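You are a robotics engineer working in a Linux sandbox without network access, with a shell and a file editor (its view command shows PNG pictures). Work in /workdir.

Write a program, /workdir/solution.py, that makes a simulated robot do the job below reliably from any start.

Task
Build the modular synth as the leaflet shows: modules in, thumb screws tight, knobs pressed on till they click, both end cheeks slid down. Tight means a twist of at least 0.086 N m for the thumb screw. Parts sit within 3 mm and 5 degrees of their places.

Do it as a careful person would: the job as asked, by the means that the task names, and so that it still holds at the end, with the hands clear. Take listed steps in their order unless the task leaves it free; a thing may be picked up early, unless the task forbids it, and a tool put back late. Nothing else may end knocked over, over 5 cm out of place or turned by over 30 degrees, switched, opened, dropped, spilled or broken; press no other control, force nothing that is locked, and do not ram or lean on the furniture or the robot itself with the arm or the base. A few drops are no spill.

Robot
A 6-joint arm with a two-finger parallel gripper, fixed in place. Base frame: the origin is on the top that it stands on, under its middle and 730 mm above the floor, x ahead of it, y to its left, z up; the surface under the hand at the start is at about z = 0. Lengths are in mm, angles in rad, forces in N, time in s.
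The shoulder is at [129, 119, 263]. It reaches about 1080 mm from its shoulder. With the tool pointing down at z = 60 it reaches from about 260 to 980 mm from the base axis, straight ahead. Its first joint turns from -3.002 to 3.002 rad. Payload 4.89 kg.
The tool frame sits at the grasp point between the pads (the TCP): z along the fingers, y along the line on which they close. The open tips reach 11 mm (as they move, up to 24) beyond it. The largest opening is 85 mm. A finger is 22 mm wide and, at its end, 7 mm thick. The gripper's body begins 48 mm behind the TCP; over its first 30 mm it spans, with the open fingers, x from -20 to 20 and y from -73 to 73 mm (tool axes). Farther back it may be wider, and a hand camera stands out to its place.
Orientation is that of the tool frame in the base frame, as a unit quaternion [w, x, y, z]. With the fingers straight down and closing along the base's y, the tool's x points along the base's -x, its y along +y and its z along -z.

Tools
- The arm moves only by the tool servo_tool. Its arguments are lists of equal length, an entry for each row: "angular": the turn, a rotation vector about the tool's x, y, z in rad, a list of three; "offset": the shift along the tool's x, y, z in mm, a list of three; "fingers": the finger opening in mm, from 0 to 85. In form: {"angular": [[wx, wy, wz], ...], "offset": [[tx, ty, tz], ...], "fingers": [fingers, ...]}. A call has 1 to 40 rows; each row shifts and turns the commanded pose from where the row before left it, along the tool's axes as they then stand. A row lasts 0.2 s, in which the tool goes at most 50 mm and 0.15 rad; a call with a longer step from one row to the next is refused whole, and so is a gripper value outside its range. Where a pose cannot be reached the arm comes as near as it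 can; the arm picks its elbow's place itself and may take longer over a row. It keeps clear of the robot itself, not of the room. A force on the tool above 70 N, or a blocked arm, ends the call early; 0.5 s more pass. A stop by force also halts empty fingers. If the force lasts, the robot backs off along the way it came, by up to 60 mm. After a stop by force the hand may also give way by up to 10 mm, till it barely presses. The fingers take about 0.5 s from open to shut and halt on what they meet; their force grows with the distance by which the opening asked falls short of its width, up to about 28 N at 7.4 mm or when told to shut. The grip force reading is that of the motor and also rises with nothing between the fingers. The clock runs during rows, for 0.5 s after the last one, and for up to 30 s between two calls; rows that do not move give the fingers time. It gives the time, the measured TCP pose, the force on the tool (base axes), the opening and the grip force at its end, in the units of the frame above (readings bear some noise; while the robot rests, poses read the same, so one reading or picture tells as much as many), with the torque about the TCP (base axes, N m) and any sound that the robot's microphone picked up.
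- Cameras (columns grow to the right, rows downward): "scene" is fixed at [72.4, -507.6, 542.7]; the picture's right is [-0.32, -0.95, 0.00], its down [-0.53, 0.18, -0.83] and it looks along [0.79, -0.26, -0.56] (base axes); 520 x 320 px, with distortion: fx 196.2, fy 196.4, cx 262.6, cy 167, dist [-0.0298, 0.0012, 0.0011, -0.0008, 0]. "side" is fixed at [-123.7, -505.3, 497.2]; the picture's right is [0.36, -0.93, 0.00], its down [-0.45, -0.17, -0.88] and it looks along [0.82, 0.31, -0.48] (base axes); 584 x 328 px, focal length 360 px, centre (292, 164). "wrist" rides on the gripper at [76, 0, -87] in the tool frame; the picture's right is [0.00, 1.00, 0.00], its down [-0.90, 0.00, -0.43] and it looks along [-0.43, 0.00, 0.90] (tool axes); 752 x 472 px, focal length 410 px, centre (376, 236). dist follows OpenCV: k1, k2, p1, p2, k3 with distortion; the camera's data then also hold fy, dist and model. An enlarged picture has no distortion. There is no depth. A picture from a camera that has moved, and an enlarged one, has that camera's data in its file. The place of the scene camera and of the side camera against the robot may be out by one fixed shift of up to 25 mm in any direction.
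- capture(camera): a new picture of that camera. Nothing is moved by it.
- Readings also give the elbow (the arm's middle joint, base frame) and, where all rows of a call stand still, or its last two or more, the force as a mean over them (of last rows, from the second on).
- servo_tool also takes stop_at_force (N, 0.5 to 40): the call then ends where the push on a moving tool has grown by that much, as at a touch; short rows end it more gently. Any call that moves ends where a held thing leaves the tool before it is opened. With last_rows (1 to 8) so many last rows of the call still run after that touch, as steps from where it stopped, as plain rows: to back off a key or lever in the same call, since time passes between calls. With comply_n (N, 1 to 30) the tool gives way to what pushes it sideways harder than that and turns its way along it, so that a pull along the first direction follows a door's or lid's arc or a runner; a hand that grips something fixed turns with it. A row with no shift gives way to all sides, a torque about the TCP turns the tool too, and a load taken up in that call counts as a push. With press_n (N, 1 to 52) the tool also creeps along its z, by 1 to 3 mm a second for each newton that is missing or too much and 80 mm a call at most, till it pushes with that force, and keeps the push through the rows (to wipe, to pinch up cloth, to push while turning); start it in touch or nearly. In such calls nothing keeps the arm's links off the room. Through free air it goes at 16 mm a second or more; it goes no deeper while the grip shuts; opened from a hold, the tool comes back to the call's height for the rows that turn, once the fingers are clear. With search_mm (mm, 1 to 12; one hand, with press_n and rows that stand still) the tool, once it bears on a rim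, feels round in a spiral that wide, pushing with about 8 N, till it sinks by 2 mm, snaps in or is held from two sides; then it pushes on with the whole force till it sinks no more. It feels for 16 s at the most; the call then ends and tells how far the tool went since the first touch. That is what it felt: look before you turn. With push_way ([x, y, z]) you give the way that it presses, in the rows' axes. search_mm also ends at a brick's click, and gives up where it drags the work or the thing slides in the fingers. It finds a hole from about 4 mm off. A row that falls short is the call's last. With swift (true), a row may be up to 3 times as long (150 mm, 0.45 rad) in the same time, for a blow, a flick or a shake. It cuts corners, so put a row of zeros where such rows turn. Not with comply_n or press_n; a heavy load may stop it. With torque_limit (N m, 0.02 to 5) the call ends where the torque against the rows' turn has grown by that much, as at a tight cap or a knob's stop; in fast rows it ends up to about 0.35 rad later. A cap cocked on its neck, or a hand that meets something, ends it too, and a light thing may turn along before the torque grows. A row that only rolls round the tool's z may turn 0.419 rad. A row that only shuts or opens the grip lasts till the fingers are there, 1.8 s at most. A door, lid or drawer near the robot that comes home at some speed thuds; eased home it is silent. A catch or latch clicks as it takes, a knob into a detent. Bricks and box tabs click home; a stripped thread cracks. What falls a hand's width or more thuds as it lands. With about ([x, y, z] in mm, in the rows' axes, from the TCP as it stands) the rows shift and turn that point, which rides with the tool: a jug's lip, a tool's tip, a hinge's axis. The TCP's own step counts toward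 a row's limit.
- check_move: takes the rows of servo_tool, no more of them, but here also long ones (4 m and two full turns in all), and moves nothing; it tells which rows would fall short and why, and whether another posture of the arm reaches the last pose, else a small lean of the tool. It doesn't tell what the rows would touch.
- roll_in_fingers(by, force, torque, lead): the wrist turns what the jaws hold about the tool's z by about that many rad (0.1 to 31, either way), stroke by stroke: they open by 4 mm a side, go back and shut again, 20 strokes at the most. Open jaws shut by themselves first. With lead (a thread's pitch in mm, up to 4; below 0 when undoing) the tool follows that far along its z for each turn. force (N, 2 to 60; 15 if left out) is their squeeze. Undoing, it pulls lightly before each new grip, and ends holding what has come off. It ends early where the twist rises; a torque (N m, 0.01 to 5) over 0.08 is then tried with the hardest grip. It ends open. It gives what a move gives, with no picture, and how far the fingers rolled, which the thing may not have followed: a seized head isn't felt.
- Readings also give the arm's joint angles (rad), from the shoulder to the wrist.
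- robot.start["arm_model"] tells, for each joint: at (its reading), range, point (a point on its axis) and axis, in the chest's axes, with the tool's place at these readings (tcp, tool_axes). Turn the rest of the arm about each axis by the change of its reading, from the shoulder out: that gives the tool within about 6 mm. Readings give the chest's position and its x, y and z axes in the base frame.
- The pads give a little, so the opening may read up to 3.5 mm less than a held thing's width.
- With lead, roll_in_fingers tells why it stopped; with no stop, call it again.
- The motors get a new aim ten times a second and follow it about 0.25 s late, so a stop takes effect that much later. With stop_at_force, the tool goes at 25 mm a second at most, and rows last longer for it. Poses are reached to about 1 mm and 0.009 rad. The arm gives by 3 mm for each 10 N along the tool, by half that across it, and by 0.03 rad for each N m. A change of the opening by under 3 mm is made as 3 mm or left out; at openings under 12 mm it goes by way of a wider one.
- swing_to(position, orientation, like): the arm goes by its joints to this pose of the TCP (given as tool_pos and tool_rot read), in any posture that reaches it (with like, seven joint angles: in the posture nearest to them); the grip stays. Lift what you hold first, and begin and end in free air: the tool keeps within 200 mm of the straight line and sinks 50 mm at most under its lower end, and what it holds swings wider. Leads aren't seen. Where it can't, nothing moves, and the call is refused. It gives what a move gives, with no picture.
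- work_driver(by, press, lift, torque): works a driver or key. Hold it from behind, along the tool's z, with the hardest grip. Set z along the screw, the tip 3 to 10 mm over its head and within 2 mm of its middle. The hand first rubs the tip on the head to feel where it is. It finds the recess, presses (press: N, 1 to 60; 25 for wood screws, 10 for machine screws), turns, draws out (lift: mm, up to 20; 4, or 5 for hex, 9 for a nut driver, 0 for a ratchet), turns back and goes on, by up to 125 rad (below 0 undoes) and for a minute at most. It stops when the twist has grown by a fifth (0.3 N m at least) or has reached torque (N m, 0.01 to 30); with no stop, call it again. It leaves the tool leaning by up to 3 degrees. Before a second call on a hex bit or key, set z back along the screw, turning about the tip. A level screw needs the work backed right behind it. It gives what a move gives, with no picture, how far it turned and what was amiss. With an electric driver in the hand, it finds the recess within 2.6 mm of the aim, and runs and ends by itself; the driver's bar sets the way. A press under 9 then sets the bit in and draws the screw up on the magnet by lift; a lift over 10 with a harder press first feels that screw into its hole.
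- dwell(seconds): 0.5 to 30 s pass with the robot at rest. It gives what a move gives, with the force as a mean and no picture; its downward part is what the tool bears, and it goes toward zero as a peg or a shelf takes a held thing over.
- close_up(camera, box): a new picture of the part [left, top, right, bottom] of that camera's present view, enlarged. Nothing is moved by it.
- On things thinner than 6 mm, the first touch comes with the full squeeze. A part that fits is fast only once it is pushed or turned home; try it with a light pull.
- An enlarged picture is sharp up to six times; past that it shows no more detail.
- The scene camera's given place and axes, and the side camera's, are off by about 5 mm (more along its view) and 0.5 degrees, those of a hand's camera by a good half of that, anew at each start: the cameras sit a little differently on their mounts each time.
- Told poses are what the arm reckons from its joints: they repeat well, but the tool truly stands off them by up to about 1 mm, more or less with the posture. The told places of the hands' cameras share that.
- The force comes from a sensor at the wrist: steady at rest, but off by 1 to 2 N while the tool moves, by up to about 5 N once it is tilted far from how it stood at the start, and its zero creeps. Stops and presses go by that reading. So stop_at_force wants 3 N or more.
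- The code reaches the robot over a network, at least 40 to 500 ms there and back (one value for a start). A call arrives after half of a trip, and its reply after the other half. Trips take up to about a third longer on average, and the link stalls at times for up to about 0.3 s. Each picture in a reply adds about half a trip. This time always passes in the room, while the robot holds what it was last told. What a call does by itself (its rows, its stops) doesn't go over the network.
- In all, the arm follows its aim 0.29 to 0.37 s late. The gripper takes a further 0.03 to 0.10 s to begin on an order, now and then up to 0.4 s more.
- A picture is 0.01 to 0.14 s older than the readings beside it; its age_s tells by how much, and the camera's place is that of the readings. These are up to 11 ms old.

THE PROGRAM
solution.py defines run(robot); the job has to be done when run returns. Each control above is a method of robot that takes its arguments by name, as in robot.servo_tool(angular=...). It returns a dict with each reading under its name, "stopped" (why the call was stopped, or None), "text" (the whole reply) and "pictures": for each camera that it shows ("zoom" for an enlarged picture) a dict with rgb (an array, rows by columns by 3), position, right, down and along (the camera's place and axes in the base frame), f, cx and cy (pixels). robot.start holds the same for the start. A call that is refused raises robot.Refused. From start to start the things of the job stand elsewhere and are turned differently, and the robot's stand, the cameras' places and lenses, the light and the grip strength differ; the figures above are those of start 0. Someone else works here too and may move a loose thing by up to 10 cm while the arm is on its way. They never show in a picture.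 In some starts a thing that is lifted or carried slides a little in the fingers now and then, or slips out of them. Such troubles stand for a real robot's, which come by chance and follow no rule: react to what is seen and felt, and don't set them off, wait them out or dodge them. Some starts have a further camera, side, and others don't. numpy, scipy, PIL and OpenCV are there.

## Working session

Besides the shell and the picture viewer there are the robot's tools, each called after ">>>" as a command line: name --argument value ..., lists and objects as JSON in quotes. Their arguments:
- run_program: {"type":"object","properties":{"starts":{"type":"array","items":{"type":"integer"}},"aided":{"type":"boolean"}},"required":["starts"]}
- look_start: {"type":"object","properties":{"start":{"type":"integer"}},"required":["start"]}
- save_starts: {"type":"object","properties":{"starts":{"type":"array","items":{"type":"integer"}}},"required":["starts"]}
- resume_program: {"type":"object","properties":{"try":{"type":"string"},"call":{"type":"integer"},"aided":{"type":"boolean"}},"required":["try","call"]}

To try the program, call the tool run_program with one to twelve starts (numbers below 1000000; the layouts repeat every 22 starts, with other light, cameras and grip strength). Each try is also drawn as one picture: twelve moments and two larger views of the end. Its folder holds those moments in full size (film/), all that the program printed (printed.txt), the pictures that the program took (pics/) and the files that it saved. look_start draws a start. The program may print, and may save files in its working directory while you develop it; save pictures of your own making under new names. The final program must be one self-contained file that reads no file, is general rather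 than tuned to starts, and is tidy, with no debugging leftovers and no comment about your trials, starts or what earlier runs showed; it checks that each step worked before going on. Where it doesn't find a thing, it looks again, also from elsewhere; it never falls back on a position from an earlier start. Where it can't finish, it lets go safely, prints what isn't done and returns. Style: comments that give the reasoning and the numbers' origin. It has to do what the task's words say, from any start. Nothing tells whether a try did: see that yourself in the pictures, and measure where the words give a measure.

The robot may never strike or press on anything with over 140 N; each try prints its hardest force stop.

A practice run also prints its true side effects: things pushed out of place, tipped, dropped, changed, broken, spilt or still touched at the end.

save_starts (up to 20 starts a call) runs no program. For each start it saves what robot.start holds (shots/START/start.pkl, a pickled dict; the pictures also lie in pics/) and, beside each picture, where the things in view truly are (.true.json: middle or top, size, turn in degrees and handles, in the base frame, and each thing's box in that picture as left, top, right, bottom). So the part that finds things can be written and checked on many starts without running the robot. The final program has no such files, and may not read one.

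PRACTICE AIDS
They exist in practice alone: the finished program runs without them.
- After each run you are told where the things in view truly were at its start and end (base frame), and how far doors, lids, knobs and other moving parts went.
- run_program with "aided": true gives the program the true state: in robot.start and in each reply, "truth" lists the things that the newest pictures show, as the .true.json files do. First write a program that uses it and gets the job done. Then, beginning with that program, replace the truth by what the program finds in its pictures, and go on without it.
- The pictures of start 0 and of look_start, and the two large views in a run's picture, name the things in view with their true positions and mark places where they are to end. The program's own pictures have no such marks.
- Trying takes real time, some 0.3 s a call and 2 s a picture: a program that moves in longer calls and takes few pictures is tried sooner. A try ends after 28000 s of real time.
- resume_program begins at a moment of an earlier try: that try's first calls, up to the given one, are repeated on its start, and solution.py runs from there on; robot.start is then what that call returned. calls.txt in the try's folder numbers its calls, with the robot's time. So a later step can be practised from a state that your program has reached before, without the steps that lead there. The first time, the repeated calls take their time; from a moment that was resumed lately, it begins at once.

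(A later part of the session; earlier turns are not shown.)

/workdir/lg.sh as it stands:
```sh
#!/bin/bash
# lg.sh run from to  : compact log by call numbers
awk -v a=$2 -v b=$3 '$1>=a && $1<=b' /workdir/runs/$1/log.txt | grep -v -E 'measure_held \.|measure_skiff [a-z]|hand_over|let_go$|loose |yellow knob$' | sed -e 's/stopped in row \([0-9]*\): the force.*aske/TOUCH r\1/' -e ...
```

>>> run_program --starts '[35,36,37,38,39,40,41,42,43,44,27,28]' --aided true

```text
start 35: the program ran to its end; ended at 1845 s after 518 calls; force stops 0; side effects: none; picture: runs/024_start35/film.png
truly, at the start (base frame, mm): synth skiff middle [677.0, -169.0, 30.0], turned 89.0 degrees; oscillator module middle [472.0, -282.0, 24.0], turned -177.0 degrees; filter module middle [989.0, -110.0, 24.0], turned -30.0 degrees; envelope module middle [314.0, -391.0, 24.0], turned -7.0 degrees; amplifier module middle [821.0, -117.0, 24.0], turned 148.0 degrees; wooden end cheek middle [938.0, -420.0, 28.0], turned -30.0 degrees; wooden end cheek middle [443.0, -379.0, 28.0], turned -95.0 degrees; thumb screw middle [853.0, -376.0, 8.0], turned -144.0 degrees; thumb screw middle [701.0, -421.0, 8.0], turned -12.0 degrees; thumb screw middle [567.0, -224.0, 8.0], turned -125.0 degrees; thumb screw middle [434.0, -181.0, 8.0], turned 178.0 degrees; red knob middle [1040.0, -252.0, 9.0], turned 71.0 degrees; red knob middle [537.0, -266.0, 9.0], turned 14.0 degrees; yellow knob middle [897.0, -255.0, 9.0], turned 13.0 degrees; yellow knob middle [531.0, -139.0, 9.0], turned 125.0 degrees; blue knob middle [789.0, -307.0, 9.0], turned -42.0 degrees
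truly, at the end (base frame, mm): synth skiff middle [673.0, -168.0, 30.0], turned 88.0 degrees; oscillator module middle [671.0, -244.0, 50.0], turned 89.0 degrees; filter module middle [672.0, -193.0, 50.0], turned 88.0 degrees; envelope module middle [674.0, -142.0, 50.0], turned 88.0 degrees; amplifier module middle [676.0, -91.0, 50.0], turned 89.0 degrees; wooden end cheek middle [670.0, -283.0, 35.0], turned -92.0 degrees; wooden end cheek middle [676.0, -52.0, 35.0], turned 88.0 degrees; thumb screw middle [613.0, -192.0, 56.0], turned 131.0 degrees; thumb screw middle [616.0, -89.0, 56.0], turned -160.0 degrees; thumb screw middle [615.0, -140.0, 56.0], turned 154.0 degrees; thumb screw middle [612.0, -243.0, 56.0], turned 160.0 degrees; red knob middle [646.0, -244.0, 66.0], turned -96.0 degrees; red knob middle [696.0, -245.0, 66.0], turned 60.0 degrees; yellow knob middle [647.0, -192.0, 66.0], turned 42.0 degrees; yellow knob middle [697.0, -194.0, 66.0], turned 153.0 degrees; blue knob middle [699.0, -143.0, 66.0], turned -17.0 degrees
The synth is built.
calls 518 pics 155 t 1845 real 2622 cpu 75 from 19:39

start 36: the program ran to its end; ended at 1935 s after 516 calls; force stops 0; side effects: none; picture: runs/024_start36/film.png
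truly, at the start (base frame, mm): synth skiff middle [483.0, -209.0, 30.0], turned 93.0 degrees; oscillator module middle [356.0, -246.0, 24.0], turned -2.0 degrees; filter module middle [901.0, -282.0, 24.0], turned 84.0 degrees; envelope module middle [260.0, -285.0, 24.0], turned 177.0 degrees; amplifier module middle [684.0, -149.0, 24.0], turned -40.0 degrees; wooden end cheek middle [749.0, -431.0, 28.0], turned -107.0 degrees; wooden end cheek middle [323.0, -435.0, 28.0], turned -87.0 degrees; thumb screw middle [734.0, -297.0, 8.0], turned 14.0 degrees; thumb screw middle [855.0, -413.0, 8.0], turned 1.0 degrees; thumb screw middle [426.0, -384.0, 8.0], turned 16.0 degrees; thumb screw middle [382.0, -393.0, 8.0], turned 87.0 degrees; red knob middle [929.0, -522.0, 9.0], turned -169.0 degrees; red knob middle [243.0, -387.0, 9.0], turned -168.0 degrees; yellow knob middle [784.0, -367.0, 9.0], turned 36.0 degrees; yellow knob middle [419.0, -461.0, 9.0], turned 10.0 degrees; blue knob middle [917.0, -188.0, 9.0], turned 27.0 degrees
truly, at the end (base frame, mm): synth skiff middle [479.0, -207.0, 30.0], turned 92.0 degrees; oscillator module middle [481.0, -285.0, 50.0], turned 92.0 degrees; filter module middle [479.0, -233.0, 50.0], turned 92.0 degrees; envelope module middle [478.0, -182.0, 50.0], turned 92.0 degrees; amplifier module middle [477.0, -131.0, 50.0], turned 92.0 degrees; wooden end cheek middle [482.0, -323.0, 35.0], turned -88.0 degrees; wooden end cheek middle [476.0, -92.0, 35.0], turned 92.0 degrees; thumb screw middle [419.0, -183.0, 56.0], turned 42.0 degrees; thumb screw middle [420.0, -235.0, 56.0], turned 109.0 degrees; thumb screw middle [417.0, -132.0, 56.0], turned 19.0 degrees; thumb screw middle [422.0, -286.0, 56.0], turned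 -98.0 degrees; red knob middle [456.0, -285.0, 66.0], turned 42.0 degrees; red knob middle [506.0, -284.0, 66.0], turned 61.0 degrees; yellow knob middle [454.0, -234.0, 66.0], turned 99.0 degrees; yellow knob middle [504.0, -233.0, 66.0], turned 71.0 degrees; blue knob middle [453.0, -182.0, 66.0], turned 43.0 degrees
The synth is built.
calls 516 pics 151 t 1935 real 2818 cpu 74 from 19:39

start 37: the program ran to its end; ended at 2026 s after 629 calls; force stops 0; side effects: none; picture: runs/024_start37/film.png
truly, at the start (base frame, mm): synth skiff middle [636.0, -126.0, 30.0], turned 176.0 degrees; oscillator module middle [359.0, -149.0, 24.0], turned -11.0 degrees; filter module middle [855.0, -281.0, 24.0], turned 170.0 degrees; envelope module middle [361.0, -303.0, 24.0], turned 114.0 degrees; amplifier module middle [846.0, -68.0, 24.0], turned -168.0 degrees; wooden end cheek middle [835.0, -388.0, 28.0], turned -90.0 degrees; wooden end cheek middle [368.0, -399.0, 28.0], turned -95.0 degrees; thumb screw middle [864.0, -451.0, 8.0], turned -16.0 degrees; thumb screw middle [628.0, -321.0, 8.0], turned -19.0 degrees; thumb screw middle [561.0, -252.0, 8.0], turned -82.0 degrees; thumb screw middle [338.0, -527.0, 8.0], turned -85.0 degrees; red knob middle [944.0, -371.0, 9.0], turned -118.0 degrees; red knob middle [257.0, -442.0, 9.0], turned -161.0 degrees; yellow knob middle [964.0, -314.0, 9.0], turned 4.0 degrees; yellow knob middle [467.0, -396.0, 9.0], turned -38.0 degrees; blue knob middle [922.0, -493.0, 9.0], turned -87.0 degrees
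truly, at the end (base frame, mm): synth skiff middle [635.0, -127.0, 30.0], turned 176.0 degrees; oscillator module middle [712.0, -133.0, 50.0], turned 176.0 degrees; filter module middle [661.0, -129.0, 50.0], turned 176.0 degrees; envelope module middle [610.0, -125.0, 50.0], turned 176.0 degrees; amplifier module middle [559.0, -122.0, 50.0], turned 176.0 degrees; wooden end cheek middle [751.0, -136.0, 35.0], turned -4.0 degrees; wooden end cheek middle [520.0, -119.0, 35.0], turned 176.0 degrees; thumb screw middle [657.0, -188.0, 56.0], turned -172.0 degrees; thumb screw middle [605.0, -184.0, 56.0], turned 93.0 degrees; thumb screw middle [708.0, -192.0, 56.0], turned -172.0 degrees; thumb screw middle [554.0, -181.0, 56.0], turned -147.0 degrees; red knob middle [711.0, -158.0, 66.0], turned 163.0 degrees; red knob middle [714.0, -108.0, 66.0], turned 106.0 degrees; yellow knob middle [659.0, -154.0, 66.0], turned -62.0 degrees; yellow knob middle [663.0, -104.0, 66.0], turned -106.0 degrees; blue knob middle [608.0, -150.0, 66.0], turned -135.0 degrees
oscillator module: the oscillator left the fingers
oscillator module: the fingers closed to 0 mm on the oscillator, not to 22
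oscillator module: no oscillator was found that the hand can get at
oscillator module: the oscillator left the fingers
thumb screw of the envelope: the screw left the fingers
The synth is built.
calls 629 pics 205 t 2026 real 3047 cpu 190 from 19:38

start 38: the program ran to its end; ended at 2871 s after 941 calls; force stops 0; side effects: none; picture: runs/024_start38/film.png
truly, at the start (base frame, mm): synth skiff middle [626.0, -200.0, 30.0], turned -101.0 degrees; oscillator module middle [412.0, -261.0, 24.0], turned -162.0 degrees; filter module middle [953.0, -298.0, 24.0], turned -103.0 degrees; envelope module middle [305.0, -188.0, 24.0], turned -169.0 degrees; amplifier module middle [783.0, -132.0, 24.0], turned 157.0 degrees; wooden end cheek middle [844.0, -432.0, 28.0], turned -86.0 degrees; wooden end cheek middle [392.0, -360.0, 28.0], turned -91.0 degrees; thumb screw middle [804.0, -352.0, 8.0], turned 147.0 degrees; thumb screw middle [953.0, -368.0, 8.0], turned -68.0 degrees; thumb screw middle [349.0, -407.0, 8.0], turned 50.0 degrees; thumb screw middle [411.0, -445.0, 8.0], turned -135.0 degrees; red knob middle [621.0, -368.0, 9.0], turned 95.0 degrees; red knob middle [296.0, -398.0, 9.0], turned -155.0 degrees; yellow knob middle [979.0, -512.0, 9.0], turned 138.0 degrees; yellow knob middle [341.0, -458.0, 9.0], turned -19.0 degrees; blue knob middle [735.0, -438.0, 9.0], turned -94.0 degrees
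truly, at the end (base frame, mm): synth skiff middle [627.0, -200.0, 30.0], turned -101.0 degrees; oscillator module middle [641.0, -125.0, 50.0], turned -101.0 degrees; filter module middle [631.0, -175.0, 50.0], turned -101.0 degrees; envelope module middle [621.0, -226.0, 50.0], turned -101.0 degrees; amplifier module middle [612.0, -276.0, 50.0], turned -101.0 degrees; wooden end cheek middle [650.0, -87.0, 35.0], turned 79.0 degrees; wooden end cheek middle [604.0, -314.0, 35.0], turned -101.0 degrees; thumb screw middle [700.0, -136.0, 56.0], turned 34.0 degrees; thumb screw middle [680.0, -237.0, 56.0], turned -109.0 degrees; thumb screw middle [670.0, -287.0, 56.0], turned -103.0 degrees; thumb screw middle [690.0, -186.0, 56.0], turned -41.0 degrees; red knob middle [617.0, -120.0, 66.0], turned 130.0 degrees; red knob middle [666.0, -129.0, 66.0], turned -90.0 degrees; yellow knob middle [656.0, -180.0, 66.0], turned -27.0 degrees; yellow knob middle [607.0, -170.0, 66.0], turned 47.0 degrees; blue knob middle [646.0, -231.0, 66.0], turned -61.0 degrees
thumb screw of the envelope: no screw was found that the hand can get at
thumb screw of the envelope: no screw was found that the hand can get at
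thumb screw of the envelope: the screw's tip does not find the panel
thumb screw of the envelope: no screw was found that the hand can get at
The synth is built.
calls 941 pics 253 t 2871 real 4171 cpu 163 from 19:38

start 39: the program ran to its end; ended at 1951 s after 521 calls; force stops 0; side effects: none; picture: runs/024_start39/film.png
truly, at the start (base frame, mm): synth skiff middle [555.0, -200.0, 30.0], turned 93.0 degrees; oscillator module middle [410.0, -193.0, 24.0], turned -152.0 degrees; filter module middle [928.0, -371.0, 24.0], turned 164.0 degrees; envelope module middle [261.0, -207.0, 24.0], turned -1.0 degrees; amplifier module middle [755.0, -147.0, 24.0], turned 176.0 degrees; wooden end cheek middle [765.0, -332.0, 28.0], turned -123.0 degrees; wooden end cheek middle [318.0, -414.0, 28.0], turned -83.0 degrees; thumb screw middle [695.0, -150.0, 8.0], turned -55.0 degrees; thumb screw middle [673.0, -322.0, 8.0], turned -61.0 degrees; thumb screw middle [512.0, -364.0, 8.0], turned 125.0 degrees; thumb screw middle [327.0, -301.0, 8.0], turned 49.0 degrees; red knob middle [828.0, -99.0, 9.0], turned -58.0 degrees; red knob middle [267.0, -351.0, 9.0], turned -31.0 degrees; yellow knob middle [736.0, -412.0, 9.0], turned -87.0 degrees; yellow knob middle [331.0, -346.0, 9.0], turned -5.0 degrees; blue knob middle [854.0, -303.0, 9.0], turned -176.0 degrees
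truly, at the end (base frame, mm): synth skiff middle [551.0, -199.0, 30.0], turned 92.0 degrees; oscillator module middle [554.0, -277.0, 50.0], turned 92.0 degrees; filter module middle [552.0, -225.0, 50.0], turned 92.0 degrees; envelope module middle [550.0, -174.0, 50.0], turned 92.0 degrees; amplifier module middle [549.0, -122.0, 50.0], turned 91.0 degrees; wooden end cheek middle [554.0, -314.0, 35.0], turned -88.0 degrees; wooden end cheek middle [547.0, -83.0, 35.0], turned 92.0 degrees; thumb screw middle [489.0, -124.0, 56.0], turned 159.0 degrees; thumb screw middle [491.0, -175.0, 56.0], turned 166.0 degrees; thumb screw middle [494.0, -278.0, 56.0], turned 152.0 degrees; thumb screw middle [493.0, -227.0, 56.0], turned 159.0 degrees; red knob middle [529.0, -277.0, 66.0], turned -40.0 degrees; red knob middle [579.0, -276.0, 66.0], turned -151.0 degrees; yellow knob middle [527.0, -226.0, 66.0], turned -40.0 degrees; yellow knob middle [577.0, -224.0, 66.0], turned 70.0 degrees; blue knob middle [525.0, -175.0, 66.0], turned -173.0 degrees
oscillator module: the fingers closed to 0 mm on the oscillator, not to 12
The synth is built.
calls 521 pics 159 t 1951 real 2690 cpu 96 from 19:39

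start 40: the program ran to its end; ended at 1907 s after 619 calls; force stops 0; side effects: none; picture: runs/024_start40/film.png
truly, at the start (base frame, mm): synth skiff middle [610.0, -233.0, 30.0], turned 180.0 degrees; oscillator module middle [518.0, -63.0, 24.0], turned -22.0 degrees; filter module middle [771.0, -12.0, 24.0], turned -144.0 degrees; envelope module middle [407.0, -150.0, 24.0], turned -4.0 degrees; amplifier module middle [869.0, -292.0, 24.0], turned -168.0 degrees; wooden end cheek middle [819.0, -401.0, 28.0], turned -95.0 degrees; wooden end cheek middle [382.0, -324.0, 28.0], turned 5.0 degrees; thumb screw middle [768.0, -133.0, 8.0], turned -107.0 degrees; thumb screw middle [914.0, -509.0, 8.0], turned 18.0 degrees; thumb screw middle [663.0, -127.0, 8.0], turned 177.0 degrees; thumb screw middle [444.0, -322.0, 8.0], turned 16.0 degrees; red knob middle [775.0, -198.0, 9.0], turned -166.0 degrees; red knob middle [356.0, -429.0, 9.0], turned 8.0 degrees; yellow knob middle [668.0, -419.0, 9.0], turned 148.0 degrees; yellow knob middle [309.0, -367.0, 9.0], turned 76.0 degrees; blue knob middle [776.0, -262.0, 9.0], turned -14.0 degrees
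truly, at the end (base frame, mm): synth skiff middle [610.0, -234.0, 30.0], turned 180.0 degrees; oscillator module middle [687.0, -235.0, 50.0], turned 180.0 degrees; filter module middle [636.0, -234.0, 50.0], turned 180.0 degrees; envelope module middle [585.0, -235.0, 50.0], turned 180.0 degrees; amplifier module middle [534.0, -234.0, 50.0], turned 180.0 degrees; wooden end cheek middle [819.0, -401.0, 28.0], turned -95.0 degrees; wooden end cheek middle [382.0, -324.0, 28.0], turned 5.0 degrees; thumb screw middle [687.0, -293.0, 56.0], turned -116.0 degrees; thumb screw middle [584.0, -293.0, 56.0], turned -81.0 degrees; thumb screw middle [568.0, -146.0, 12.0], turned -70.0 degrees; thumb screw middle [635.0, -293.0, 56.0], turned -100.0 degrees; red knob middle [775.0, -198.0, 9.0], turned -166.0 degrees; red knob middle [356.0, -429.0, 9.0], turned 8.0 degrees; yellow knob middle [668.0, -419.0, 9.0], turned 148.0 degrees; yellow knob middle [309.0, -367.0, 9.0], turned 76.0 degrees; blue knob middle [776.0, -262.0, 9.0], turned -14.0 degrees
thumb screw of the filter: the screw is no longer where it was
thumb screw of the filter: the screw left the fingers
thumb screw of the envelope: the hand met something on its way to the screw
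thumb screw of the amplifier: the hand met something on its way to the screw
thumb screw of the amplifier: the hand met something on its way to the screw
thumb screw of the amplifier: the hand met something on its way to the screw
thumb screw of the amplifier: the hand met something on its way to the screw
thumb screw of the amplifier: the hand met something on its way to the screw
thumb screw of the amplifier: the hand met something on its way to the screw
thumb screw of the amplifier: the hand met something on its way to the screw
thumb screw of the amplifier: the hand met something on its way to the screw
thumb screw of the amplifier: the hand met something on its way to the screw
thumb screw of the amplifier: the hand met something on its way to the screw
thumb screw of the amplifier: the hand met something on its way to the screw
thumb screw of the amplifier: the hand met something on its way to the screw
giving up on the thumb screw of the amplifier
Not done: thumb screw of the amplifier, rear red knob, front red knob, rear yellow knob, front yellow knob, rear blue knob, front blue knob, rear white knob, front white knob, left cheek, right cheek
calls 619 pics 236 t 1907 real 2781 cpu 274 from 19:38

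start 41: the program ran to its end; ended at 1785 s after 578 calls; force stops 0; side effects: none; picture: runs/024_start41/film.png
truly, at the start (base frame, mm): synth skiff middle [568.0, -306.0, 30.0], turned -178.0 degrees; oscillator module middle [389.0, -243.0, 24.0], turned 179.0 degrees; filter module middle [895.0, -229.0, 24.0], turned 49.0 degrees; envelope module middle [256.0, -184.0, 24.0], turned -167.0 degrees; amplifier module middle [773.0, -155.0, 24.0], turned -16.0 degrees; wooden end cheek middle [841.0, -502.0, 28.0], turned 3.0 degrees; wooden end cheek middle [289.0, -389.0, 28.0], turned -87.0 degrees; thumb screw middle [723.0, -263.0, 8.0], turned 75.0 degrees; thumb screw middle [779.0, -351.0, 8.0], turned 60.0 degrees; thumb screw middle [403.0, -434.0, 8.0], turned -63.0 degrees; thumb screw middle [372.0, -58.0, 8.0], turned 59.0 degrees; red knob middle [773.0, -429.0, 9.0], turned 89.0 degrees; red knob middle [285.0, -439.0, 9.0], turned -56.0 degrees; yellow knob middle [393.0, -357.0, 9.0], turned -142.0 degrees; blue knob middle [626.0, -138.0, 9.0], turned 53.0 degrees; blue knob middle [549.0, -135.0, 9.0], turned -36.0 degrees
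truly, at the end (base frame, mm): synth skiff middle [568.0, -307.0, 30.0], turned -178.0 degrees; oscillator module middle [644.0, -304.0, 50.0], turned -178.0 degrees; filter module middle [593.0, -306.0, 50.0], turned -178.0 degrees; envelope module middle [542.0, -307.0, 50.0], turned -178.0 degrees; amplifier module middle [491.0, -310.0, 50.0], turned -178.0 degrees; wooden end cheek middle [683.0, -302.0, 35.0], turned 2.0 degrees; wooden end cheek middle [453.0, -311.0, 35.0], turned -178.0 degrees; thumb screw middle [544.0, -366.0, 56.0], turned -106.0 degrees; thumb screw middle [596.0, -365.0, 56.0], turned 111.0 degrees; thumb screw middle [493.0, -368.0, 56.0], turned -81.0 degrees; thumb screw middle [647.0, -363.0, 56.0], turned -115.0 degrees; red knob middle [643.0, -279.0, 66.0], turned 46.0 degrees; red knob middle [645.0, -328.0, 66.0], turned -83.0 degrees; yellow knob middle [592.0, -281.0, 66.0], turned -68.0 degrees; yellow knob middle [594.0, -331.0, 66.0], turned -139.0 degrees; blue knob middle [543.0, -332.0, 66.0], turned -4.0 degrees
thumb screw of the oscillator: the thumb screw of the oscillator does not go in
The synth is built.
calls 578 pics 168 t 1785 real 2678 cpu 89 from 19:39

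start 42: the program ran to its end; ended at 1739 s after 529 calls; force stops 0; side effects: none; picture: runs/024_start42/film.png
truly, at the start (base frame, mm): synth skiff middle [572.0, -230.0, 30.0], turned -178.0 degrees; oscillator module middle [372.0, -163.0, 24.0], turned -167.0 degrees; filter module middle [890.0, -89.0, 24.0], turned -180.0 degrees; envelope module middle [255.0, -139.0, 24.0], turned -163.0 degrees; amplifier module middle [704.0, -44.0, 24.0], turned 171.0 degrees; wooden end cheek middle [903.0, -304.0, 28.0], turned 92.0 degrees; wooden end cheek middle [335.0, -388.0, 28.0], turned -90.0 degrees; thumb screw middle [782.0, -346.0, 8.0], turned -89.0 degrees; thumb screw middle [846.0, -391.0, 8.0], turned -22.0 degrees; thumb screw middle [362.0, -344.0, 8.0], turned 80.0 degrees; thumb screw middle [612.0, -106.0, 8.0], turned 73.0 degrees; red knob middle [742.0, -390.0, 9.0], turned 0.0 degrees; red knob middle [376.0, -273.0, 9.0], turned 34.0 degrees; yellow knob middle [710.0, -342.0, 9.0], turned 27.0 degrees; yellow knob middle [406.0, -346.0, 9.0], turned 91.0 degrees; blue knob middle [905.0, -200.0, 9.0], turned 123.0 degrees
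truly, at the end (base frame, mm): synth skiff middle [571.0, -231.0, 30.0], turned -179.0 degrees; oscillator module middle [648.0, -230.0, 50.0], turned -179.0 degrees; filter module middle [597.0, -230.0, 50.0], turned -179.0 degrees; envelope module middle [545.0, -232.0, 50.0], turned -180.0 degrees; amplifier module middle [493.0, -232.0, 50.0], turned -179.0 degrees; wooden end cheek middle [686.0, -229.0, 35.0], turned 1.0 degrees; wooden end cheek middle [455.0, -232.0, 35.0], turned -179.0 degrees; thumb screw middle [546.0, -290.0, 56.0], turned -135.0 degrees; thumb screw middle [495.0, -291.0, 56.0], turned -104.0 degrees; thumb screw middle [649.0, -288.0, 56.0], turned -109.0 degrees; thumb screw middle [597.0, -289.0, 56.0], turned -114.0 degrees; red knob middle [649.0, -255.0, 66.0], turned -44.0 degrees; red knob middle [648.0, -205.0, 66.0], turned 6.0 degrees; yellow knob middle [597.0, -255.0, 66.0], turned -17.0 degrees; yellow knob middle [596.0, -205.0, 66.0], turned 78.0 degrees; blue knob middle [545.0, -257.0, 66.0], turned 49.0 degrees
left cheek: the cheek left the fingers
The synth is built.
calls 529 pics 162 t 1739 real 2555 cpu 84 from 19:39

start 43: the program ran to its end; ended at 1619 s after 486 calls; force stops 0; side effects: none; picture: runs/024_start43/film.png
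truly, at the start (base frame, mm): synth skiff middle [684.0, -283.0, 30.0], turned 179.0 degrees; oscillator module middle [492.0, -325.0, 24.0], turned 15.0 degrees; filter module middle [997.0, -114.0, 24.0], turned 113.0 degrees; envelope module middle [375.0, -318.0, 24.0], turned -13.0 degrees; amplifier module middle [883.0, -287.0, 24.0], turned -176.0 degrees; wooden end cheek middle [953.0, -409.0, 28.0], turned -74.0 degrees; wooden end cheek middle [404.0, -434.0, 28.0], turned -103.0 degrees; thumb screw middle [740.0, -467.0, 8.0], turned 5.0 degrees; thumb screw middle [842.0, -428.0, 8.0], turned 54.0 degrees; thumb screw middle [634.0, -413.0, 20.0], turned 2.0 degrees; thumb screw middle [353.0, -195.0, 8.0], turned 177.0 degrees; red knob middle [766.0, -144.0, 9.0], turned 152.0 degrees; red knob middle [297.0, -447.0, 9.0], turned -41.0 degrees; yellow knob middle [1004.0, -262.0, 9.0], turned -83.0 degrees; yellow knob middle [656.0, -175.0, 9.0], turned 19.0 degrees; blue knob middle [942.0, -315.0, 9.0], turned 68.0 degrees
truly, at the end (base frame, mm): synth skiff middle [683.0, -284.0, 30.0], turned 179.0 degrees; oscillator module middle [761.0, -287.0, 50.0], turned 178.0 degrees; filter module middle [709.0, -286.0, 50.0], turned 178.0 degrees; envelope module middle [658.0, -283.0, 50.0], turned 179.0 degrees; amplifier module middle [607.0, -283.0, 50.0], turned 179.0 degrees; wooden end cheek middle [953.0, -409.0, 28.0], turned -74.0 degrees; wooden end cheek middle [404.0, -434.0, 28.0], turned -103.0 degrees; thumb screw middle [688.0, -436.0, 8.0], turned 84.0 degrees; thumb screw middle [707.0, -344.0, 56.0], turned -143.0 degrees; thumb screw middle [759.0, -345.0, 56.0], turned -22.0 degrees; thumb screw middle [656.0, -343.0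, 56.0], turned -142.0 degrees; red knob middle [766.0, -144.0, 9.0], turned 152.0 degrees; red knob middle [297.0, -447.0, 9.0], turned -41.0 degrees; yellow knob middle [1004.0, -262.0, 9.0], turned -83.0 degrees; yellow knob middle [656.0, -175.0, 9.0], turned 19.0 degrees; blue knob middle [942.0, -315.0, 9.0], turned 68.0 degrees
thumb screw of the filter: the fingers closed to 0 mm on the screw, not to 24
thumb screw of the amplifier: no screw was found that the hand can get at
thumb screw of the amplifier: no screw was found that the hand can get at
thumb screw of the amplifier: no screw was found that the hand can get at
thumb screw of the amplifier: no screw was found that the hand can get at
thumb screw of the amplifier: no screw was found that the hand can get at
thumb screw of the amplifier: no screw was found that the hand can get at
thumb screw of the amplifier: no screw was found that the hand can get at
thumb screw of the amplifier: no screw was found that the hand can get at
thumb screw of the amplifier: no screw was found that the hand can get at
thumb screw of the amplifier: no screw was found that the hand can get at
thumb screw of the amplifier: no screw was found that the hand can get at
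thumb screw of the amplifier: no screw was found that the hand can get at
giving up on the thumb screw of the amplifier
Not done: thumb screw of the amplifier, rear red knob, front red knob, rear yellow knob, front yellow knob, rear blue knob, front blue knob, rear white knob, front white knob, left cheek, right cheek
calls 486 pics 194 t 1619 real 2345 cpu 293 from 19:39

start 44: the program ran to its end; ended at 1630 s after 495 calls; force stops 0; side effects: none; picture: runs/024_start44/film.png
truly, at the start (base frame, mm): synth skiff middle [651.0, -166.0, 30.0], turned 157.0 degrees; oscillator module middle [449.0, -241.0, 24.0], turned 171.0 degrees; filter module middle [975.0, -212.0, 24.0], turned 107.0 degrees; envelope module middle [345.0, -206.0, 24.0], turned 7.0 degrees; amplifier module middle [843.0, -278.0, 24.0], turned -175.0 degrees; wooden end cheek middle [853.0, -409.0, 28.0], turned -99.0 degrees; wooden end cheek middle [436.0, -386.0, 28.0], turned -91.0 degrees; thumb screw middle [872.0, -26.0, 8.0], turned -110.0 degrees; thumb screw middle [688.0, -321.0, 8.0], turned 61.0 degrees; thumb screw middle [336.0, -329.0, 8.0], turned -150.0 degrees; thumb screw middle [482.0, -422.0, 8.0], turned -5.0 degrees; red knob middle [943.0, -291.0, 9.0], turned -23.0 degrees; red knob middle [484.0, -341.0, 9.0], turned 9.0 degrees; yellow knob middle [819.0, -22.0, 9.0], turned 63.0 degrees; yellow knob middle [428.0, -47.0, 9.0], turned 39.0 degrees; blue knob middle [925.0, -473.0, 9.0], turned -71.0 degrees
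truly, at the end (base frame, mm): synth skiff middle [649.0, -167.0, 30.0], turned 156.0 degrees; oscillator module middle [720.0, -197.0, 50.0], turned 156.0 degrees; filter module middle [673.0, -177.0, 50.0], turned 156.0 degrees; envelope module middle [626.0, -156.0, 50.0], turned 156.0 degrees; amplifier module middle [579.0, -135.0, 50.0], turned 156.0 degrees; wooden end cheek middle [544.0, -120.0, 35.0], turned 156.0 degrees; wooden end cheek middle [755.0, -214.0, 35.0], turned -24.0 degrees; thumb screw middle [696.0, -252.0, 56.0], turned -138.0 degrees; thumb screw middle [555.0, -189.0, 56.0], turned -160.0 degrees; thumb screw middle [649.0, -231.0, 56.0], turned -107.0 degrees; thumb screw middle [602.0, -210.0, 56.0], turned -149.0 degrees; red knob middle [731.0, -175.0, 66.0], turned 75.0 degrees; red knob middle [710.0, -220.0, 66.0], turned -33.0 degrees; yellow knob middle [683.0, -155.0, 66.0], turned -35.0 degrees; yellow knob middle [663.0, -200.0, 66.0], turned -47.0 degrees; blue knob middle [636.0, -133.0, 66.0], turned -85.0 degrees
The synth is built.
calls 495 pics 147 t 1630 real 2546 cpu 72 from 19:38

start 27: the program ran to its end; ended at 1906 s after 580 calls; force stops 0; side effects: none; picture: runs/024_start27/film.png
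truly, at the start (base frame, mm): synth skiff middle [636.0, -117.0, 30.0], turned 28.0 degrees; oscillator module middle [419.0, -180.0, 24.0], turned 170.0 degrees; filter module middle [970.0, -105.0, 24.0], turned -6.0 degrees; envelope module middle [327.0, -189.0, 24.0], turned -176.0 degrees; amplifier module middle [843.0, -193.0, 24.0], turned -178.0 degrees; wooden end cheek middle [891.0, -368.0, 28.0], turned 56.0 degrees; wooden end cheek middle [345.0, -393.0, 28.0], turned -87.0 degrees; thumb screw middle [783.0, -400.0, 8.0], turned 17.0 degrees; thumb screw middle [459.0, -332.0, 8.0], turned -49.0 degrees; thumb screw middle [503.0, -293.0, 8.0], turned 134.0 degrees; red knob middle [777.0, -302.0, 9.0], turned 24.0 degrees; red knob middle [222.0, -366.0, 9.0], turned 178.0 degrees; yellow knob middle [839.0, -289.0, 9.0], turned 123.0 degrees; yellow knob middle [258.0, -316.0, 9.0], turned 9.0 degrees; blue knob middle [886.0, -95.0, 9.0], turned -133.0 degrees; blue knob middle [347.0, -283.0, 9.0], turned -97.0 degrees
truly, at the end (base frame, mm): synth skiff middle [634.0, -114.0, 30.0], turned 29.0 degrees; oscillator module middle [566.0, -151.0, 50.0], turned 29.0 degrees; filter module middle [612.0, -126.0, 50.0], turned 29.0 degrees; envelope module middle [657.0, -102.0, 50.0], turned 29.0 degrees; amplifier module middle [702.0, -77.0, 50.0], turned 29.0 degrees; wooden end cheek middle [532.0, -169.0, 35.0], turned -151.0 degrees; wooden end cheek middle [735.0, -58.0, 35.0], turned 29.0 degrees; thumb screw middle [628.0, -50.0, 56.0], turned 119.0 degrees; thumb screw middle [673.0, -25.0, 56.0], turned 167.0 degrees; thumb screw middle [583.0, -74.0, 56.0], turned 101.0 degrees; thumb screw middle [538.0, -99.0, 56.0], turned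 -125.0 degrees; red knob middle [554.0, -129.0, 66.0], turned -10.0 degrees; red knob middle [578.0, -173.0, 66.0], turned -34.0 degrees; yellow knob middle [600.0, -104.0, 66.0], turned 107.0 degrees; yellow knob middle [624.0, -148.0, 66.0], turned -175.0 degrees; blue knob middle [645.0, -80.0, 66.0], turned -179.0 degrees
filter module: the fingers closed to 0 mm on the filter, not to 12
thumb screw of the amplifier: the screw left the fingers
right cheek: the cheek left the fingers
The synth is built.
calls 580 pics 183 t 1906 real 2739 cpu 110 from 19:39

start 28: the program ran to its end; ended at 1986 s after 568 calls; force stops 0; side effects: none; picture: runs/024_start28/film.png
truly, at the start (base frame, mm): synth skiff middle [540.0, -285.0, 30.0], turned -179.0 degrees; oscillator module middle [361.0, -251.0, 24.0], turned 169.0 degrees; filter module middle [933.0, -334.0, 24.0], turned 8.0 degrees; envelope module middle [260.0, -276.0, 24.0], turned 164.0 degrees; amplifier module middle [769.0, -280.0, 24.0], turned 100.0 degrees; wooden end cheek middle [802.0, -448.0, 28.0], turned -90.0 degrees; wooden end cheek middle [335.0, -438.0, 28.0], turned -90.0 degrees; thumb screw middle [804.0, -366.0, 8.0], turned -128.0 degrees; thumb screw middle [760.0, -410.0, 8.0], turned -98.0 degrees; thumb screw middle [357.0, -500.0, 8.0], turned -92.0 degrees; thumb screw middle [423.0, -548.0, 8.0], turned -102.0 degrees; red knob middle [790.0, -209.0, 9.0], turned -52.0 degrees; red knob middle [179.0, -438.0, 9.0], turned 140.0 degrees; yellow knob middle [787.0, -49.0, 9.0], turned -72.0 degrees; yellow knob middle [546.0, -139.0, 9.0], turned 124.0 degrees; blue knob middle [861.0, -368.0, 9.0], turned 133.0 degrees
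truly, at the end (base frame, mm): synth skiff middle [538.0, -285.0, 30.0], turned -180.0 degrees; oscillator module middle [615.0, -285.0, 50.0], turned -180.0 degrees; filter module middle [563.0, -284.0, 50.0], turned -180.0 degrees; envelope module middle [511.0, -285.0, 50.0], turned -180.0 degrees; amplifier module middle [460.0, -285.0, 50.0], turned -180.0 degrees; wooden end cheek middle [653.0, -284.0, 35.0], turned 0.0 degrees; wooden end cheek middle [422.0, -285.0, 35.0], turned -180.0 degrees; thumb screw middle [512.0, -344.0, 56.0], turned -5.0 degrees; thumb screw middle [461.0, -344.0, 56.0], turned -93.0 degrees; thumb screw middle [564.0, -344.0, 56.0], turned -118.0 degrees; thumb screw middle [615.0, -344.0, 56.0], turned -128.0 degrees; red knob middle [615.0, -310.0, 66.0], turned -113.0 degrees; red knob middle [614.0, -260.0, 66.0], turned 64.0 degrees; yellow knob middle [563.0, -309.0, 66.0], turned -150.0 degrees; yellow knob middle [563.0, -259.0, 66.0], turned 63.0 degrees; blue knob middle [511.0, -310.0, 66.0], turned 73.0 degrees
filter module: the filter left the fingers
thumb screw of the envelope: the screw left the fingers
The synth is built.
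calls 568 pics 173 t 1986 real 2801 cpu 115 from 19:39
```

```bash
cd /workdir; grep '!!!\|ODD' runs/024_start40/log.txt | cut -c1-120 | head -30; ./lg.sh 024_start40 300 345 200 | grep -v '~servo n.* f ->.*w8\|best_of\|support\|lens' | head -60
```

```text
 156 p52     508     !!! Lost the screw is no longer where it was
 196 p66     613    !!! Lost the screw left the fingers
 199 p67     620    ODD thumb screw [568.0, -146.0, 12.0] -70.0 180
 260 p86     926      !!! Lost the hand met something on its way to the screw
 326 p107   1240      !!! Lost the hand met something on its way to the screw
 353 p119   1300      !!! Lost the hand met something on its way to the screw
 380 p131   1360      !!! Lost the hand met something on its way to the screw
 405 p142   1419      !!! Lost the hand met something on its way to the screw
 432 p154   1477      !!! Lost the hand met something on its way to the screw
 459 p166   1536      !!! Lost the hand met something on its way to the screw
 486 p178   1597      !!! Lost the hand met something on its way to the screw
 511 p189   1655      !!! Lost the hand met something on its way to the screw
 538 p201   1718      !!! Lost the hand met something on its way to the screw
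 565 p213   1780      !!! Lost the hand met something on its way to the screw
 592 p225   1841      !!! Lost the hand met something on its way to the screw
 617 p236   1899      !!! Lost the hand met something on its way to the screw
 618 p236   1903   !!! Trouble giving up on the thumb screw of the amplifier
 300 p100 1038 ~servo n40 f -> [593.0, -291.6, 123.7] w15.6 F[0.3, 0.5, -0.5] 
 301 p100 1041 ~servo n8 f -> [587.2, -310.0, 124.8] w15.6 F[0.2, -1.3, -1.2] 
 302 p101 1041 fit_held 0.85 moved 0.9 0.3deg
 302 p101 1041 held [ 4.8 0.1 34.8] [-0.591, -0.001, -0.806] <screw [ 587.2 -293.4 105.8] yaw 89.6> TRUE [587.0, -293.0, 107.0] yaw -62.0 tilt 2
 302 p101 1041 refit thumb screw of the envelope .
 302 p101 1041 skiff <skiff [ 611.1 -234.7 25. ] yaw 179.7> seat <screw [ 585.3 -293.5 55. ] yaw 179.7>
 302 p101 1041 thread thumb screw of the envelope (0, 0)
 303 p101 1044 ~servo n5 f8.0 -> [578.4, -309.2, 89.1] w15.6 F[0.0, -1.0, -1.0] 
 304 p101 1046 ~servo n10 f4.0 -> [578.6, -309.5, 84.0] w15.6 F[0.5, -0.9, 0.5] TOUCH r7
 304 p101 1046 measure_hole thumb screw of the envelope
 305 p102 1046 fit_held 0.86 moved 0.6 0.6deg
 305 p102 1046 held [ 5.3 0.3 35. ] [-0.6, -0.003, -0.8] <screw [ 578.5 -293.1 64.5] yaw 89.5 z[0.0, 0.02, 1.0]> TRUE [578.0, -293.0, 66.0] yaw -62.0 tilt 2
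 305 p102 1046 hole [-0.5 0.1 -0.5]
 306 p102 1048 ~servo n4 f -> [584.9, -309.8, 87.0] w15.6 F[0.3, -1.4, -1.1] 
 307 p102 1050 ~servo n7 f6.0 -> [584.6, -309.7, 78.7] w15.6 F[-0.9, -1.6, -0.6] 
 307 p102 1050 -> True height 4.5
 308 p102 1052 ~servo n3 f -> [584.6, -309.7, 78.6] w23.5 F[0.1, -1.4, -0.6] 
 309 p102 1054 ~servo n7 f -> [584.9, -309.9, 148.7] w23.5 F[0.6, -1.4, -0.5] 
 309 p102 1054 finish thumb screw of the envelope 0
 309 p102 1054 measure_seated thumb screw of the envelope
 311 p103 1058 refit thumb screw of the envelope .
 311 p103 1058 skiff <skiff [ 612.7 -235.6 25. ] yaw 179.9> seat <screw [ 586.6 -294.5 55. ] yaw 179.7>
 311 p103 1058 merit 0.65 in measure_seated
 311 p103 1058 -> 3.72 TRUE [584.0, -293.0, 60.0] yaw -62.0 tilt 0
 311 p103 1058 tighten thumb screw of the envelope 3.72
 312 p103 1062 ~servo n10 f -> [586.5, -295.0, 130.5] w27.6 F[-0.4, 1.1, -0.5] 
 313 p104 1062 refit thumb screw of the envelope .
 313 p104 1062 skiff <skiff [ 611.5 -235.1 25. ] yaw 179.8> seat <screw [ 585.6 -293.9 55. ] yaw 179.7>
 314 p104 1065 ~servo n13 f4.0 -> [586.0, -293.6, 84.6] w27.6 F[-0.1, 0.1, -0.1] 
 315 p104 1127 ~roll_ n0 f -> [584.7, -293.0, 82.1] w24.7 F[-0.6, 0.6, -0.7] fingers rolled: 18.326
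 316 p104 1187 ~roll_ n0 f -> [584.9, -293.2, 79.6] w24.5 F[0.0, 0.3, -0.4] fingers rolled: 15.708
 317 p104 1222 ~roll_ n0 f -> [584.5, -293.3, 78.1] w24.5 F[0.3, 0.5, -0.2] the twist at the wrist rose to the torque asked for fingers rolled: 3.944
 318 p104 1223 ~servo n5 f -> [583.9, -292.9, 137.9] w24.5 F[0.0, 0.8, -0.8] 
 318 p104 1223 measure_seated thumb screw of the envelope
 320 p105 1225 refit thumb screw of the envelope .
 320 p105 1225 skiff <skiff [ 612.8 -235.9 25. ] yaw 179.9> seat <screw [ 586.7 -294.7 55. ] yaw 179.7>
 320 p105 1225 merit 0.70 in measure_seated
 320 p105 1225 -> -0.77 TRUE [584.0, -293.0, 56.0] yaw -81.0 tilt 0
 320 p105 1225 build thumb screw of the amplifier
 320 p105 1225 fetch thumb screw of the amplifier
 320 p105 1225 inspect <screw [ 568.8 -147.3 11.9] yaw 180.0>
 322 p106 1228 -> True <screw [ 568.7 -146.9 11.9] yaw 180.0> TRUE [568.0, -146.0, 12.0] yaw -70.0 tilt 180
 322 p106 1228 bring_nearer <screw [ 568.7 -146.9 11.9] yaw 180.0>
 322 p106 1228 take <screw [ 568.7 -146.9 11.9] yaw 180.0> grasp(tilt 54 w16 o32 askew False)
 323 p106 1235 ~servo n18 f -> [572.5, -135.1, 109.0] w31.9 F[0.6, 2.7, -1.7] 
 324 p107 1235 merit 0.65 in take
 325 p107 1238 ~servo n19 f4.0 -> [572.6, -136.4, 57.9] w31.9 F[0.2, 4.1, -1.4] stopped in row 13: the force on the tool changed by as much as was ask
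 326 p107 1240 ~servo n4 f -> [571.3, -135.3, 109.4] w31.9 F[0.0, 2.9, -1.8] 
 326 p107 1240 !!! Lost the hand met something on its way to the screw
 326 p107 1240 withdraw
 327 p107 1244 ~servo n15 f12.0 -> [571.3, -135.2, 178.5] w31.9 F[0.4, 2.6, -1.9] 
 327 p107 1244 survey
```

```bash
cd /workdir && grep -B4 'hand met' runs/024_start40/log.txt | grep 'servo\|take' | cut -c1-150 | head -24; grep -h 'f4.0' runs/024_*/log.txt | grep -v 'stopped' | wc -l; grep -h -A1 'merit .* in take' runs/02[34]_*/log.txt | grep 'stopped' | cut -c1-120 | head -40; sed -n 323,326p runs/024_start40/calls.txt | cut -c1-300
```

```text
 257 p85     922      ~servo n18 f -> [572.0, -135.6, 108.9] w31.9 F[0.0, 2.5, -1.8] 
 258 p86     922      merit 0.64 in take
 259 p86     925      ~servo n19 f4.0 -> [571.6, -135.7, 57.4] w31.9 F[0.8, 3.5, -1.6] stopped in row 13: the force on the tool changed by as much as 
 260 p86     926      ~servo n4 f -> [571.6, -136.4, 109.6] w31.9 F[0.3, 2.6, -2.2] 
 323 p106   1235      ~servo n18 f -> [572.5, -135.1, 109.0] w31.9 F[0.6, 2.7, -1.7] 
 324 p107   1235      merit 0.65 in take
 325 p107   1238      ~servo n19 f4.0 -> [572.6, -136.4, 57.9] w31.9 F[0.2, 4.1, -1.4] stopped in row 13: the force on the tool changed by as much as 
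 326 p107   1240      ~servo n4 f -> [571.3, -135.3, 109.4] w31.9 F[0.0, 2.9, -1.8] 
 350 p118   1295      ~servo n18 f -> [571.8, -135.7, 109.0] w32.4 F[0.4, 2.8, -1.2] 
 351 p119   1295      merit 0.63 in take
 352 p119   1298      ~servo n19 f4.0 -> [572.1, -137.3, 59.4] w32.4 F[-0.4, 3.3, -1.6] stopped in row 13: the force on the tool changed by as much as
 353 p119   1300      ~servo n4 f -> [571.5, -135.4, 109.3] w32.4 F[-0.1, 2.4, -1.5] 
 377 p130   1355      ~servo n18 f -> [571.8, -134.6, 109.0] w31.7 F[0.1, 2.4, -1.2] 
 378 p131   1355      merit 0.65 in take
 379 p131   1359      ~servo n19 f4.0 -> [571.7, -135.0, 56.5] w31.7 F[0.2, 5.6, -3.2] stopped in row 13: the force on the tool changed by as much as 
 380 p131   1360      ~servo n4 f -> [571.1, -135.7, 109.7] w31.7 F[0.4, 2.4, -1.2] 
 402 p141   1414      ~servo n18 f -> [571.6, -135.2, 108.1] w31.9 F[-0.1, 2.4, -1.2] 
 403 p142   1414      merit 0.65 in take
 404 p142   1418      ~servo n19 f4.0 -> [571.1, -136.9, 58.7] w31.9 F[0.5, 3.4, -1.2] stopped in row 13: the force on the tool changed by as much as 
 405 p142   1419      ~servo n4 f -> [571.7, -135.3, 108.8] w31.9 F[-0.1, 2.5, -2.0] 
 429 p153   1472      ~servo n18 f -> [571.3, -135.8, 108.8] w31.7 F[-0.8, 2.6, -1.6] 
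 430 p154   1472      merit 0.65 in take
 431 p154   1476      ~servo n19 f4.0 -> [570.9, -137.3, 59.7] w31.7 F[0.1, 3.3, -0.9] stopped in row 13: the force on the tool changed by as much as 
 432 p154   1477      ~servo n4 f -> [571.2, -134.7, 108.8] w31.7 F[-0.2, 2.1, -1.6] 
414
 259 p86     925      ~servo n19 f4.0 -> [571.6, -135.7, 57.4] w31.9 F[0.8, 3.5, -1.6] stopped in row 13: the force on t
 325 p107   1238      ~servo n19 f4.0 -> [572.6, -136.4, 57.9] w31.9 F[0.2, 4.1, -1.4] stopped in row 13: the force on t
 352 p119   1298      ~servo n19 f4.0 -> [572.1, -137.3, 59.4] w32.4 F[-0.4, 3.3, -1.6] stopped in row 13: the force on 
 379 p131   1359      ~servo n19 f4.0 -> [571.7, -135.0, 56.5] w31.7 F[0.2, 5.6, -3.2] stopped in row 13: the force on t
 404 p142   1418      ~servo n19 f4.0 -> [571.1, -136.9, 58.7] w31.9 F[0.5, 3.4, -1.2] stopped in row 13: the force on t
 431 p154   1476      ~servo n19 f4.0 -> [570.9, -137.3, 59.7] w31.7 F[0.1, 3.3, -0.9] stopped in row 13: the force on t
 458 p166   1534      ~servo n19 f4.0 -> [572.1, -135.7, 57.3] w32.4 F[0.1, 4.7, -1.2] stopped in row 13: the force on t
 485 p178   1595      ~servo n19 f4.0 -> [572.4, -136.3, 58.1] w31.7 F[0.4, 3.6, -1.0] stopped in row 13: the force on t
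 510 p189   1653      ~servo n19 f4.0 -> [572.2, -135.3, 56.7] w32.4 F[-0.3, 5.3, -2.1] stopped in row 13: the force on 
 537 p201   1716      ~servo n19 f4.0 -> [571.1, -136.6, 58.3] w31.9 F[0.2, 3.6, -0.9] stopped in row 13: the force on t
 564 p213   1778      ~servo n19 f4.0 -> [572.5, -136.6, 58.4] w32.4 F[0.6, 3.0, -1.8] stopped in row 13: the force on t
 591 p225   1839      ~servo n19 f4.0 -> [571.3, -135.7, 57.1] w32.4 F[0.2, 3.4, -1.6] stopped in row 13: the force on t
 616 p236   1897      ~servo n19 f4.0 -> [572.3, -137.2, 59.1] w31.7 F[0.5, 3.5, -1.5] stopped in row 13: the force on t
323 1234.7 s servo_tool
324 1234.8 s close_up
325 1238.2 s servo_tool
326 1239.8 s servo_tool
```

```bash
cd /workdir && grep -n '!!!' runs/024_start43/log.txt | head -2; ./lg.sh 024_start43 125 175 200 | grep -v '~servo n.* f ->.*w8\|best_of\|support' | head -40; grep -h 'loose\|leaflet' runs/024_start43/log.txt | tail -4 | cut -c1-400; ls runs/024_start43 | grep state; cat ev.py
```

```text
293: 136 p47     452      !!! Lost the fingers closed to 0 mm on the screw, not to 24
521: 237 p76     996    !!! Lost no screw was found that the hand can get at
 125 p44 427 ~roll_ n0 f -> [759.8, -344.2, 81.9] w24.6 F[0.2, 0.5, 0.0] the twist at the wrist rose to the torque asked for fingers rolled: 1.082
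 126 p44 429 ~servo n5 f -> [760.0, -344.4, 141.4] w24.6 F[1.0, -0.1, -0.5] 
 126 p44 429 measure_seated thumb screw of the oscillator
 128 p45 432 refit thumb screw of the oscillator .
 128 p45 432 skiff <skiff [ 684.9 -285.1 26. ] yaw 179.2> seat <screw [ 761. -345.1 56. ] yaw 179.2>
 128 p45 432 merit 0.62 in measure_seated
 128 p45 432 -> -0.91 TRUE [759.0, -344.0, 56.0] yaw -22.0 tilt 0
 128 p45 432 build thumb screw of the filter
 128 p45 432 fetch thumb screw of the filter
 128 p45 432 inspect <screw [ 741. -465.3 7.9] yaw 5.4 z[1.0, 0.09, 0.0]>
 130 p46 434 -> True <screw [ 740.3 -466.7 7.9] yaw 5.9 z[0.99, 0.1, 0.0]> TRUE [740.0, -467.0, 8.0] yaw 5.0 tilt 91
 130 p46 434 bring_nearer <screw [ 740.3 -466.7 7.9] yaw 5.9 z[0.99, 0.1, 0.0]>
 130 p46 434 take <screw [ 740.3 -466.7 7.9] yaw 5.9 z[0.99, 0.1, 0.0]> grasp(tilt 35 w24 o40 askew False)
 131 p46 442 ~servo n23 f -> [737.6, -434.1, 108.0] w40.2 F[-0.2, -0.6, -2.3] 
 132 p47 442 merit 0.70 in take
 133 p47 447 ~servo n19 f4.0 -> [740.2, -459.9, 26.7] w40.2 F[-0.1, -0.1, -1.9] 
 134 p47 448 ~servo n3 f -> [740.3, -459.8, 26.7] w0.0 F[-0.3, 0.2, -2.2] 
 135 p47 450 ~servo n3 f -> [740.3, -459.8, 26.7] w40.2 F[-0.1, 0.3, -1.8] 
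 136 p47 452 ~servo n6 f -> [737.0, -433.8, 107.8] w40.2 F[0.2, -0.6, -2.2] 
 136 p47 452 !!! Lost the fingers closed to 0 mm on the screw, not to 24
 136 p47 452 withdraw
 137 p47 456 ~servo n15 f12.0 -> [737.3, -434.1, 178.2] w40.2 F[-0.3, -0.2, -2.5] 
 137 p47 456 survey
 157 p57 485 lens [-3.7 2.2 6.8] skiff <skiff [ 684.9 -285.1 26. ] yaw 179.2> far 1094.0 leaflet [ 662.6 -496.5]
 157 p57 485 fetch thumb screw of the filter
 157 p57 485 inspect <screw [ 842.7 -427.4 7.9] yaw 55.0 z[0.57, 0.82, 0.0]>
 159 p58 505 -> True <screw [ 842.3 -428.1 7.9] yaw 56.1 z[0.56, 0.83, 0.0]> TRUE [842.0, -428.0, 8.0] yaw 54.0 tilt 91
 159 p58 505 bring_nearer <screw [ 842.3 -428.1 7.9] yaw 56.1 z[0.56, 0.83, 0.0]>
 159 p58 505 take <screw [ 842.3 -428.1 7.9] yaw 56.1 z[0.56, 0.83, 0.0]> grasp(tilt 24 w16 o32 askew False)
 160 p58 512 ~servo n19 f -> [833.6, -440.6, 110.4] w32.0 F[0.5, 1.0, 0.8] 
 161 p59 512 merit 0.67 in take
 162 p59 517 ~servo n19 f4.0 -> [843.3, -426.2, 27.3] w32.0 F[0.6, 1.2, 0.4] 
 163 p59 518 ~servo n3 f -> [843.4, -426.1, 27.4] w16.0 F[0.8, 1.3, 0.9] 
 164 p59 521 ~servo n9 f -> [843.5, -425.3, 110.6] w15.6 F[0.5, 1.1, 0.2] 
 164 p59 521 put_down .
 165 p59 526 ~servo n21 f -> [621.0, -40.8, 58.5] w15.6 F[1.3, -0.2, -0.9] 
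 166 p59 531 ~servo n19 f4.0 -> [622.1, -41.0, 27.3] w15.6 F[2.1, 0.5, 0.6] stopped in row 19: the force on the tool changed by as much as was ask
 167 p59 532 ~servo n3 f -> [622.1, -41.0, 27.3] w24.2 F[2.2, 0.6, -0.5] 
 168 p59 535 ~servo n7 f -> [621.6, -40.8, 97.4] w24.2 F[1.3, 0.5, -1.3] 
 168 p59 535 inspect <screw [625.4 -40.3 7.9] yaw 176.3 z[-1.0, 0.06, 0.0]>
 459 p182   1534    lens [-3.7  2.2  6.8] skiff <skiff [ 684.2 -285.3   26. ] yaw 178.7> far 1094.0 leaflet [ 662.2 -496.3]
 459 p182   1534    loose red knob[767, -143] yellow knob[1005, -261] blue knob[943, -315] yellow knob[656, -174] red knob[298, -446] blue knob[415, -111] white knob[793, -416] white knob[333, -496] cheek[954, -408] screw[688, -435] cheek[405, -433] red knob[57, -259]s1 white knob[231, -333]s1 red knob[55, -303]s1 white knob[285, -331]
 482 p193   1588    lens [-3.7  2.2  6.8] skiff <skiff [ 684.2 -285.3   26. ] yaw 178.7> far 1094.0 leaflet [ 662.  -495.6]
 482 p193   1588    loose red knob[767, -143] blue knob[943, -315] yellow knob[1005, -261] red knob[298, -446] yellow knob[656, -174] blue knob[415, -111] white knob[793, -416] white knob[333, -496] cheek[954, -408] cheek[405, -433] screw[689, -435] red knob[53, -307]s1 red knob[53, -259]s1 white knob[229, -333]s1 white knob[283, -331]
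state_0000_build.pkl
state_0047_build.pkl
state_0065_build.pkl
state_0083_build.pkl
state_0101_build.pkl
state_0128_build.pkl
state_0196_build.pkl
state_0235_build.pkl
"""ev.py run pics(a,b,c-d) [cols] [cell height] [crop]"""
from dv import *
R=Run(sys.argv[1]); pics=[i for p in sys.argv[2].split(',') for i in (range(int(p.split('-')[0]),int(p.split('-')[-1])+1))]
n=int(sys.argv[3]) if len(sys.argv)>3 else 4; h=int(sys.argv[4]) if len(sys.argv)>4 else 280; crop=len(sys.argv)<=5
best={}
for w,r,th,P,O in R.events(pics=pics):
    for p in P[-2:]:
        k=(p.index,w)
        if k not in best or w!='inspect' or r>best[k][0]: best[k]=(r,label(overlay(p,[th],O,crop=crop),f'p{p.index} {w[:12]} {th.name[:6]} {r:.2f}',h))
sheet([best[k][1] for k in sorted(best)],n,int(h*1.5),h)
```

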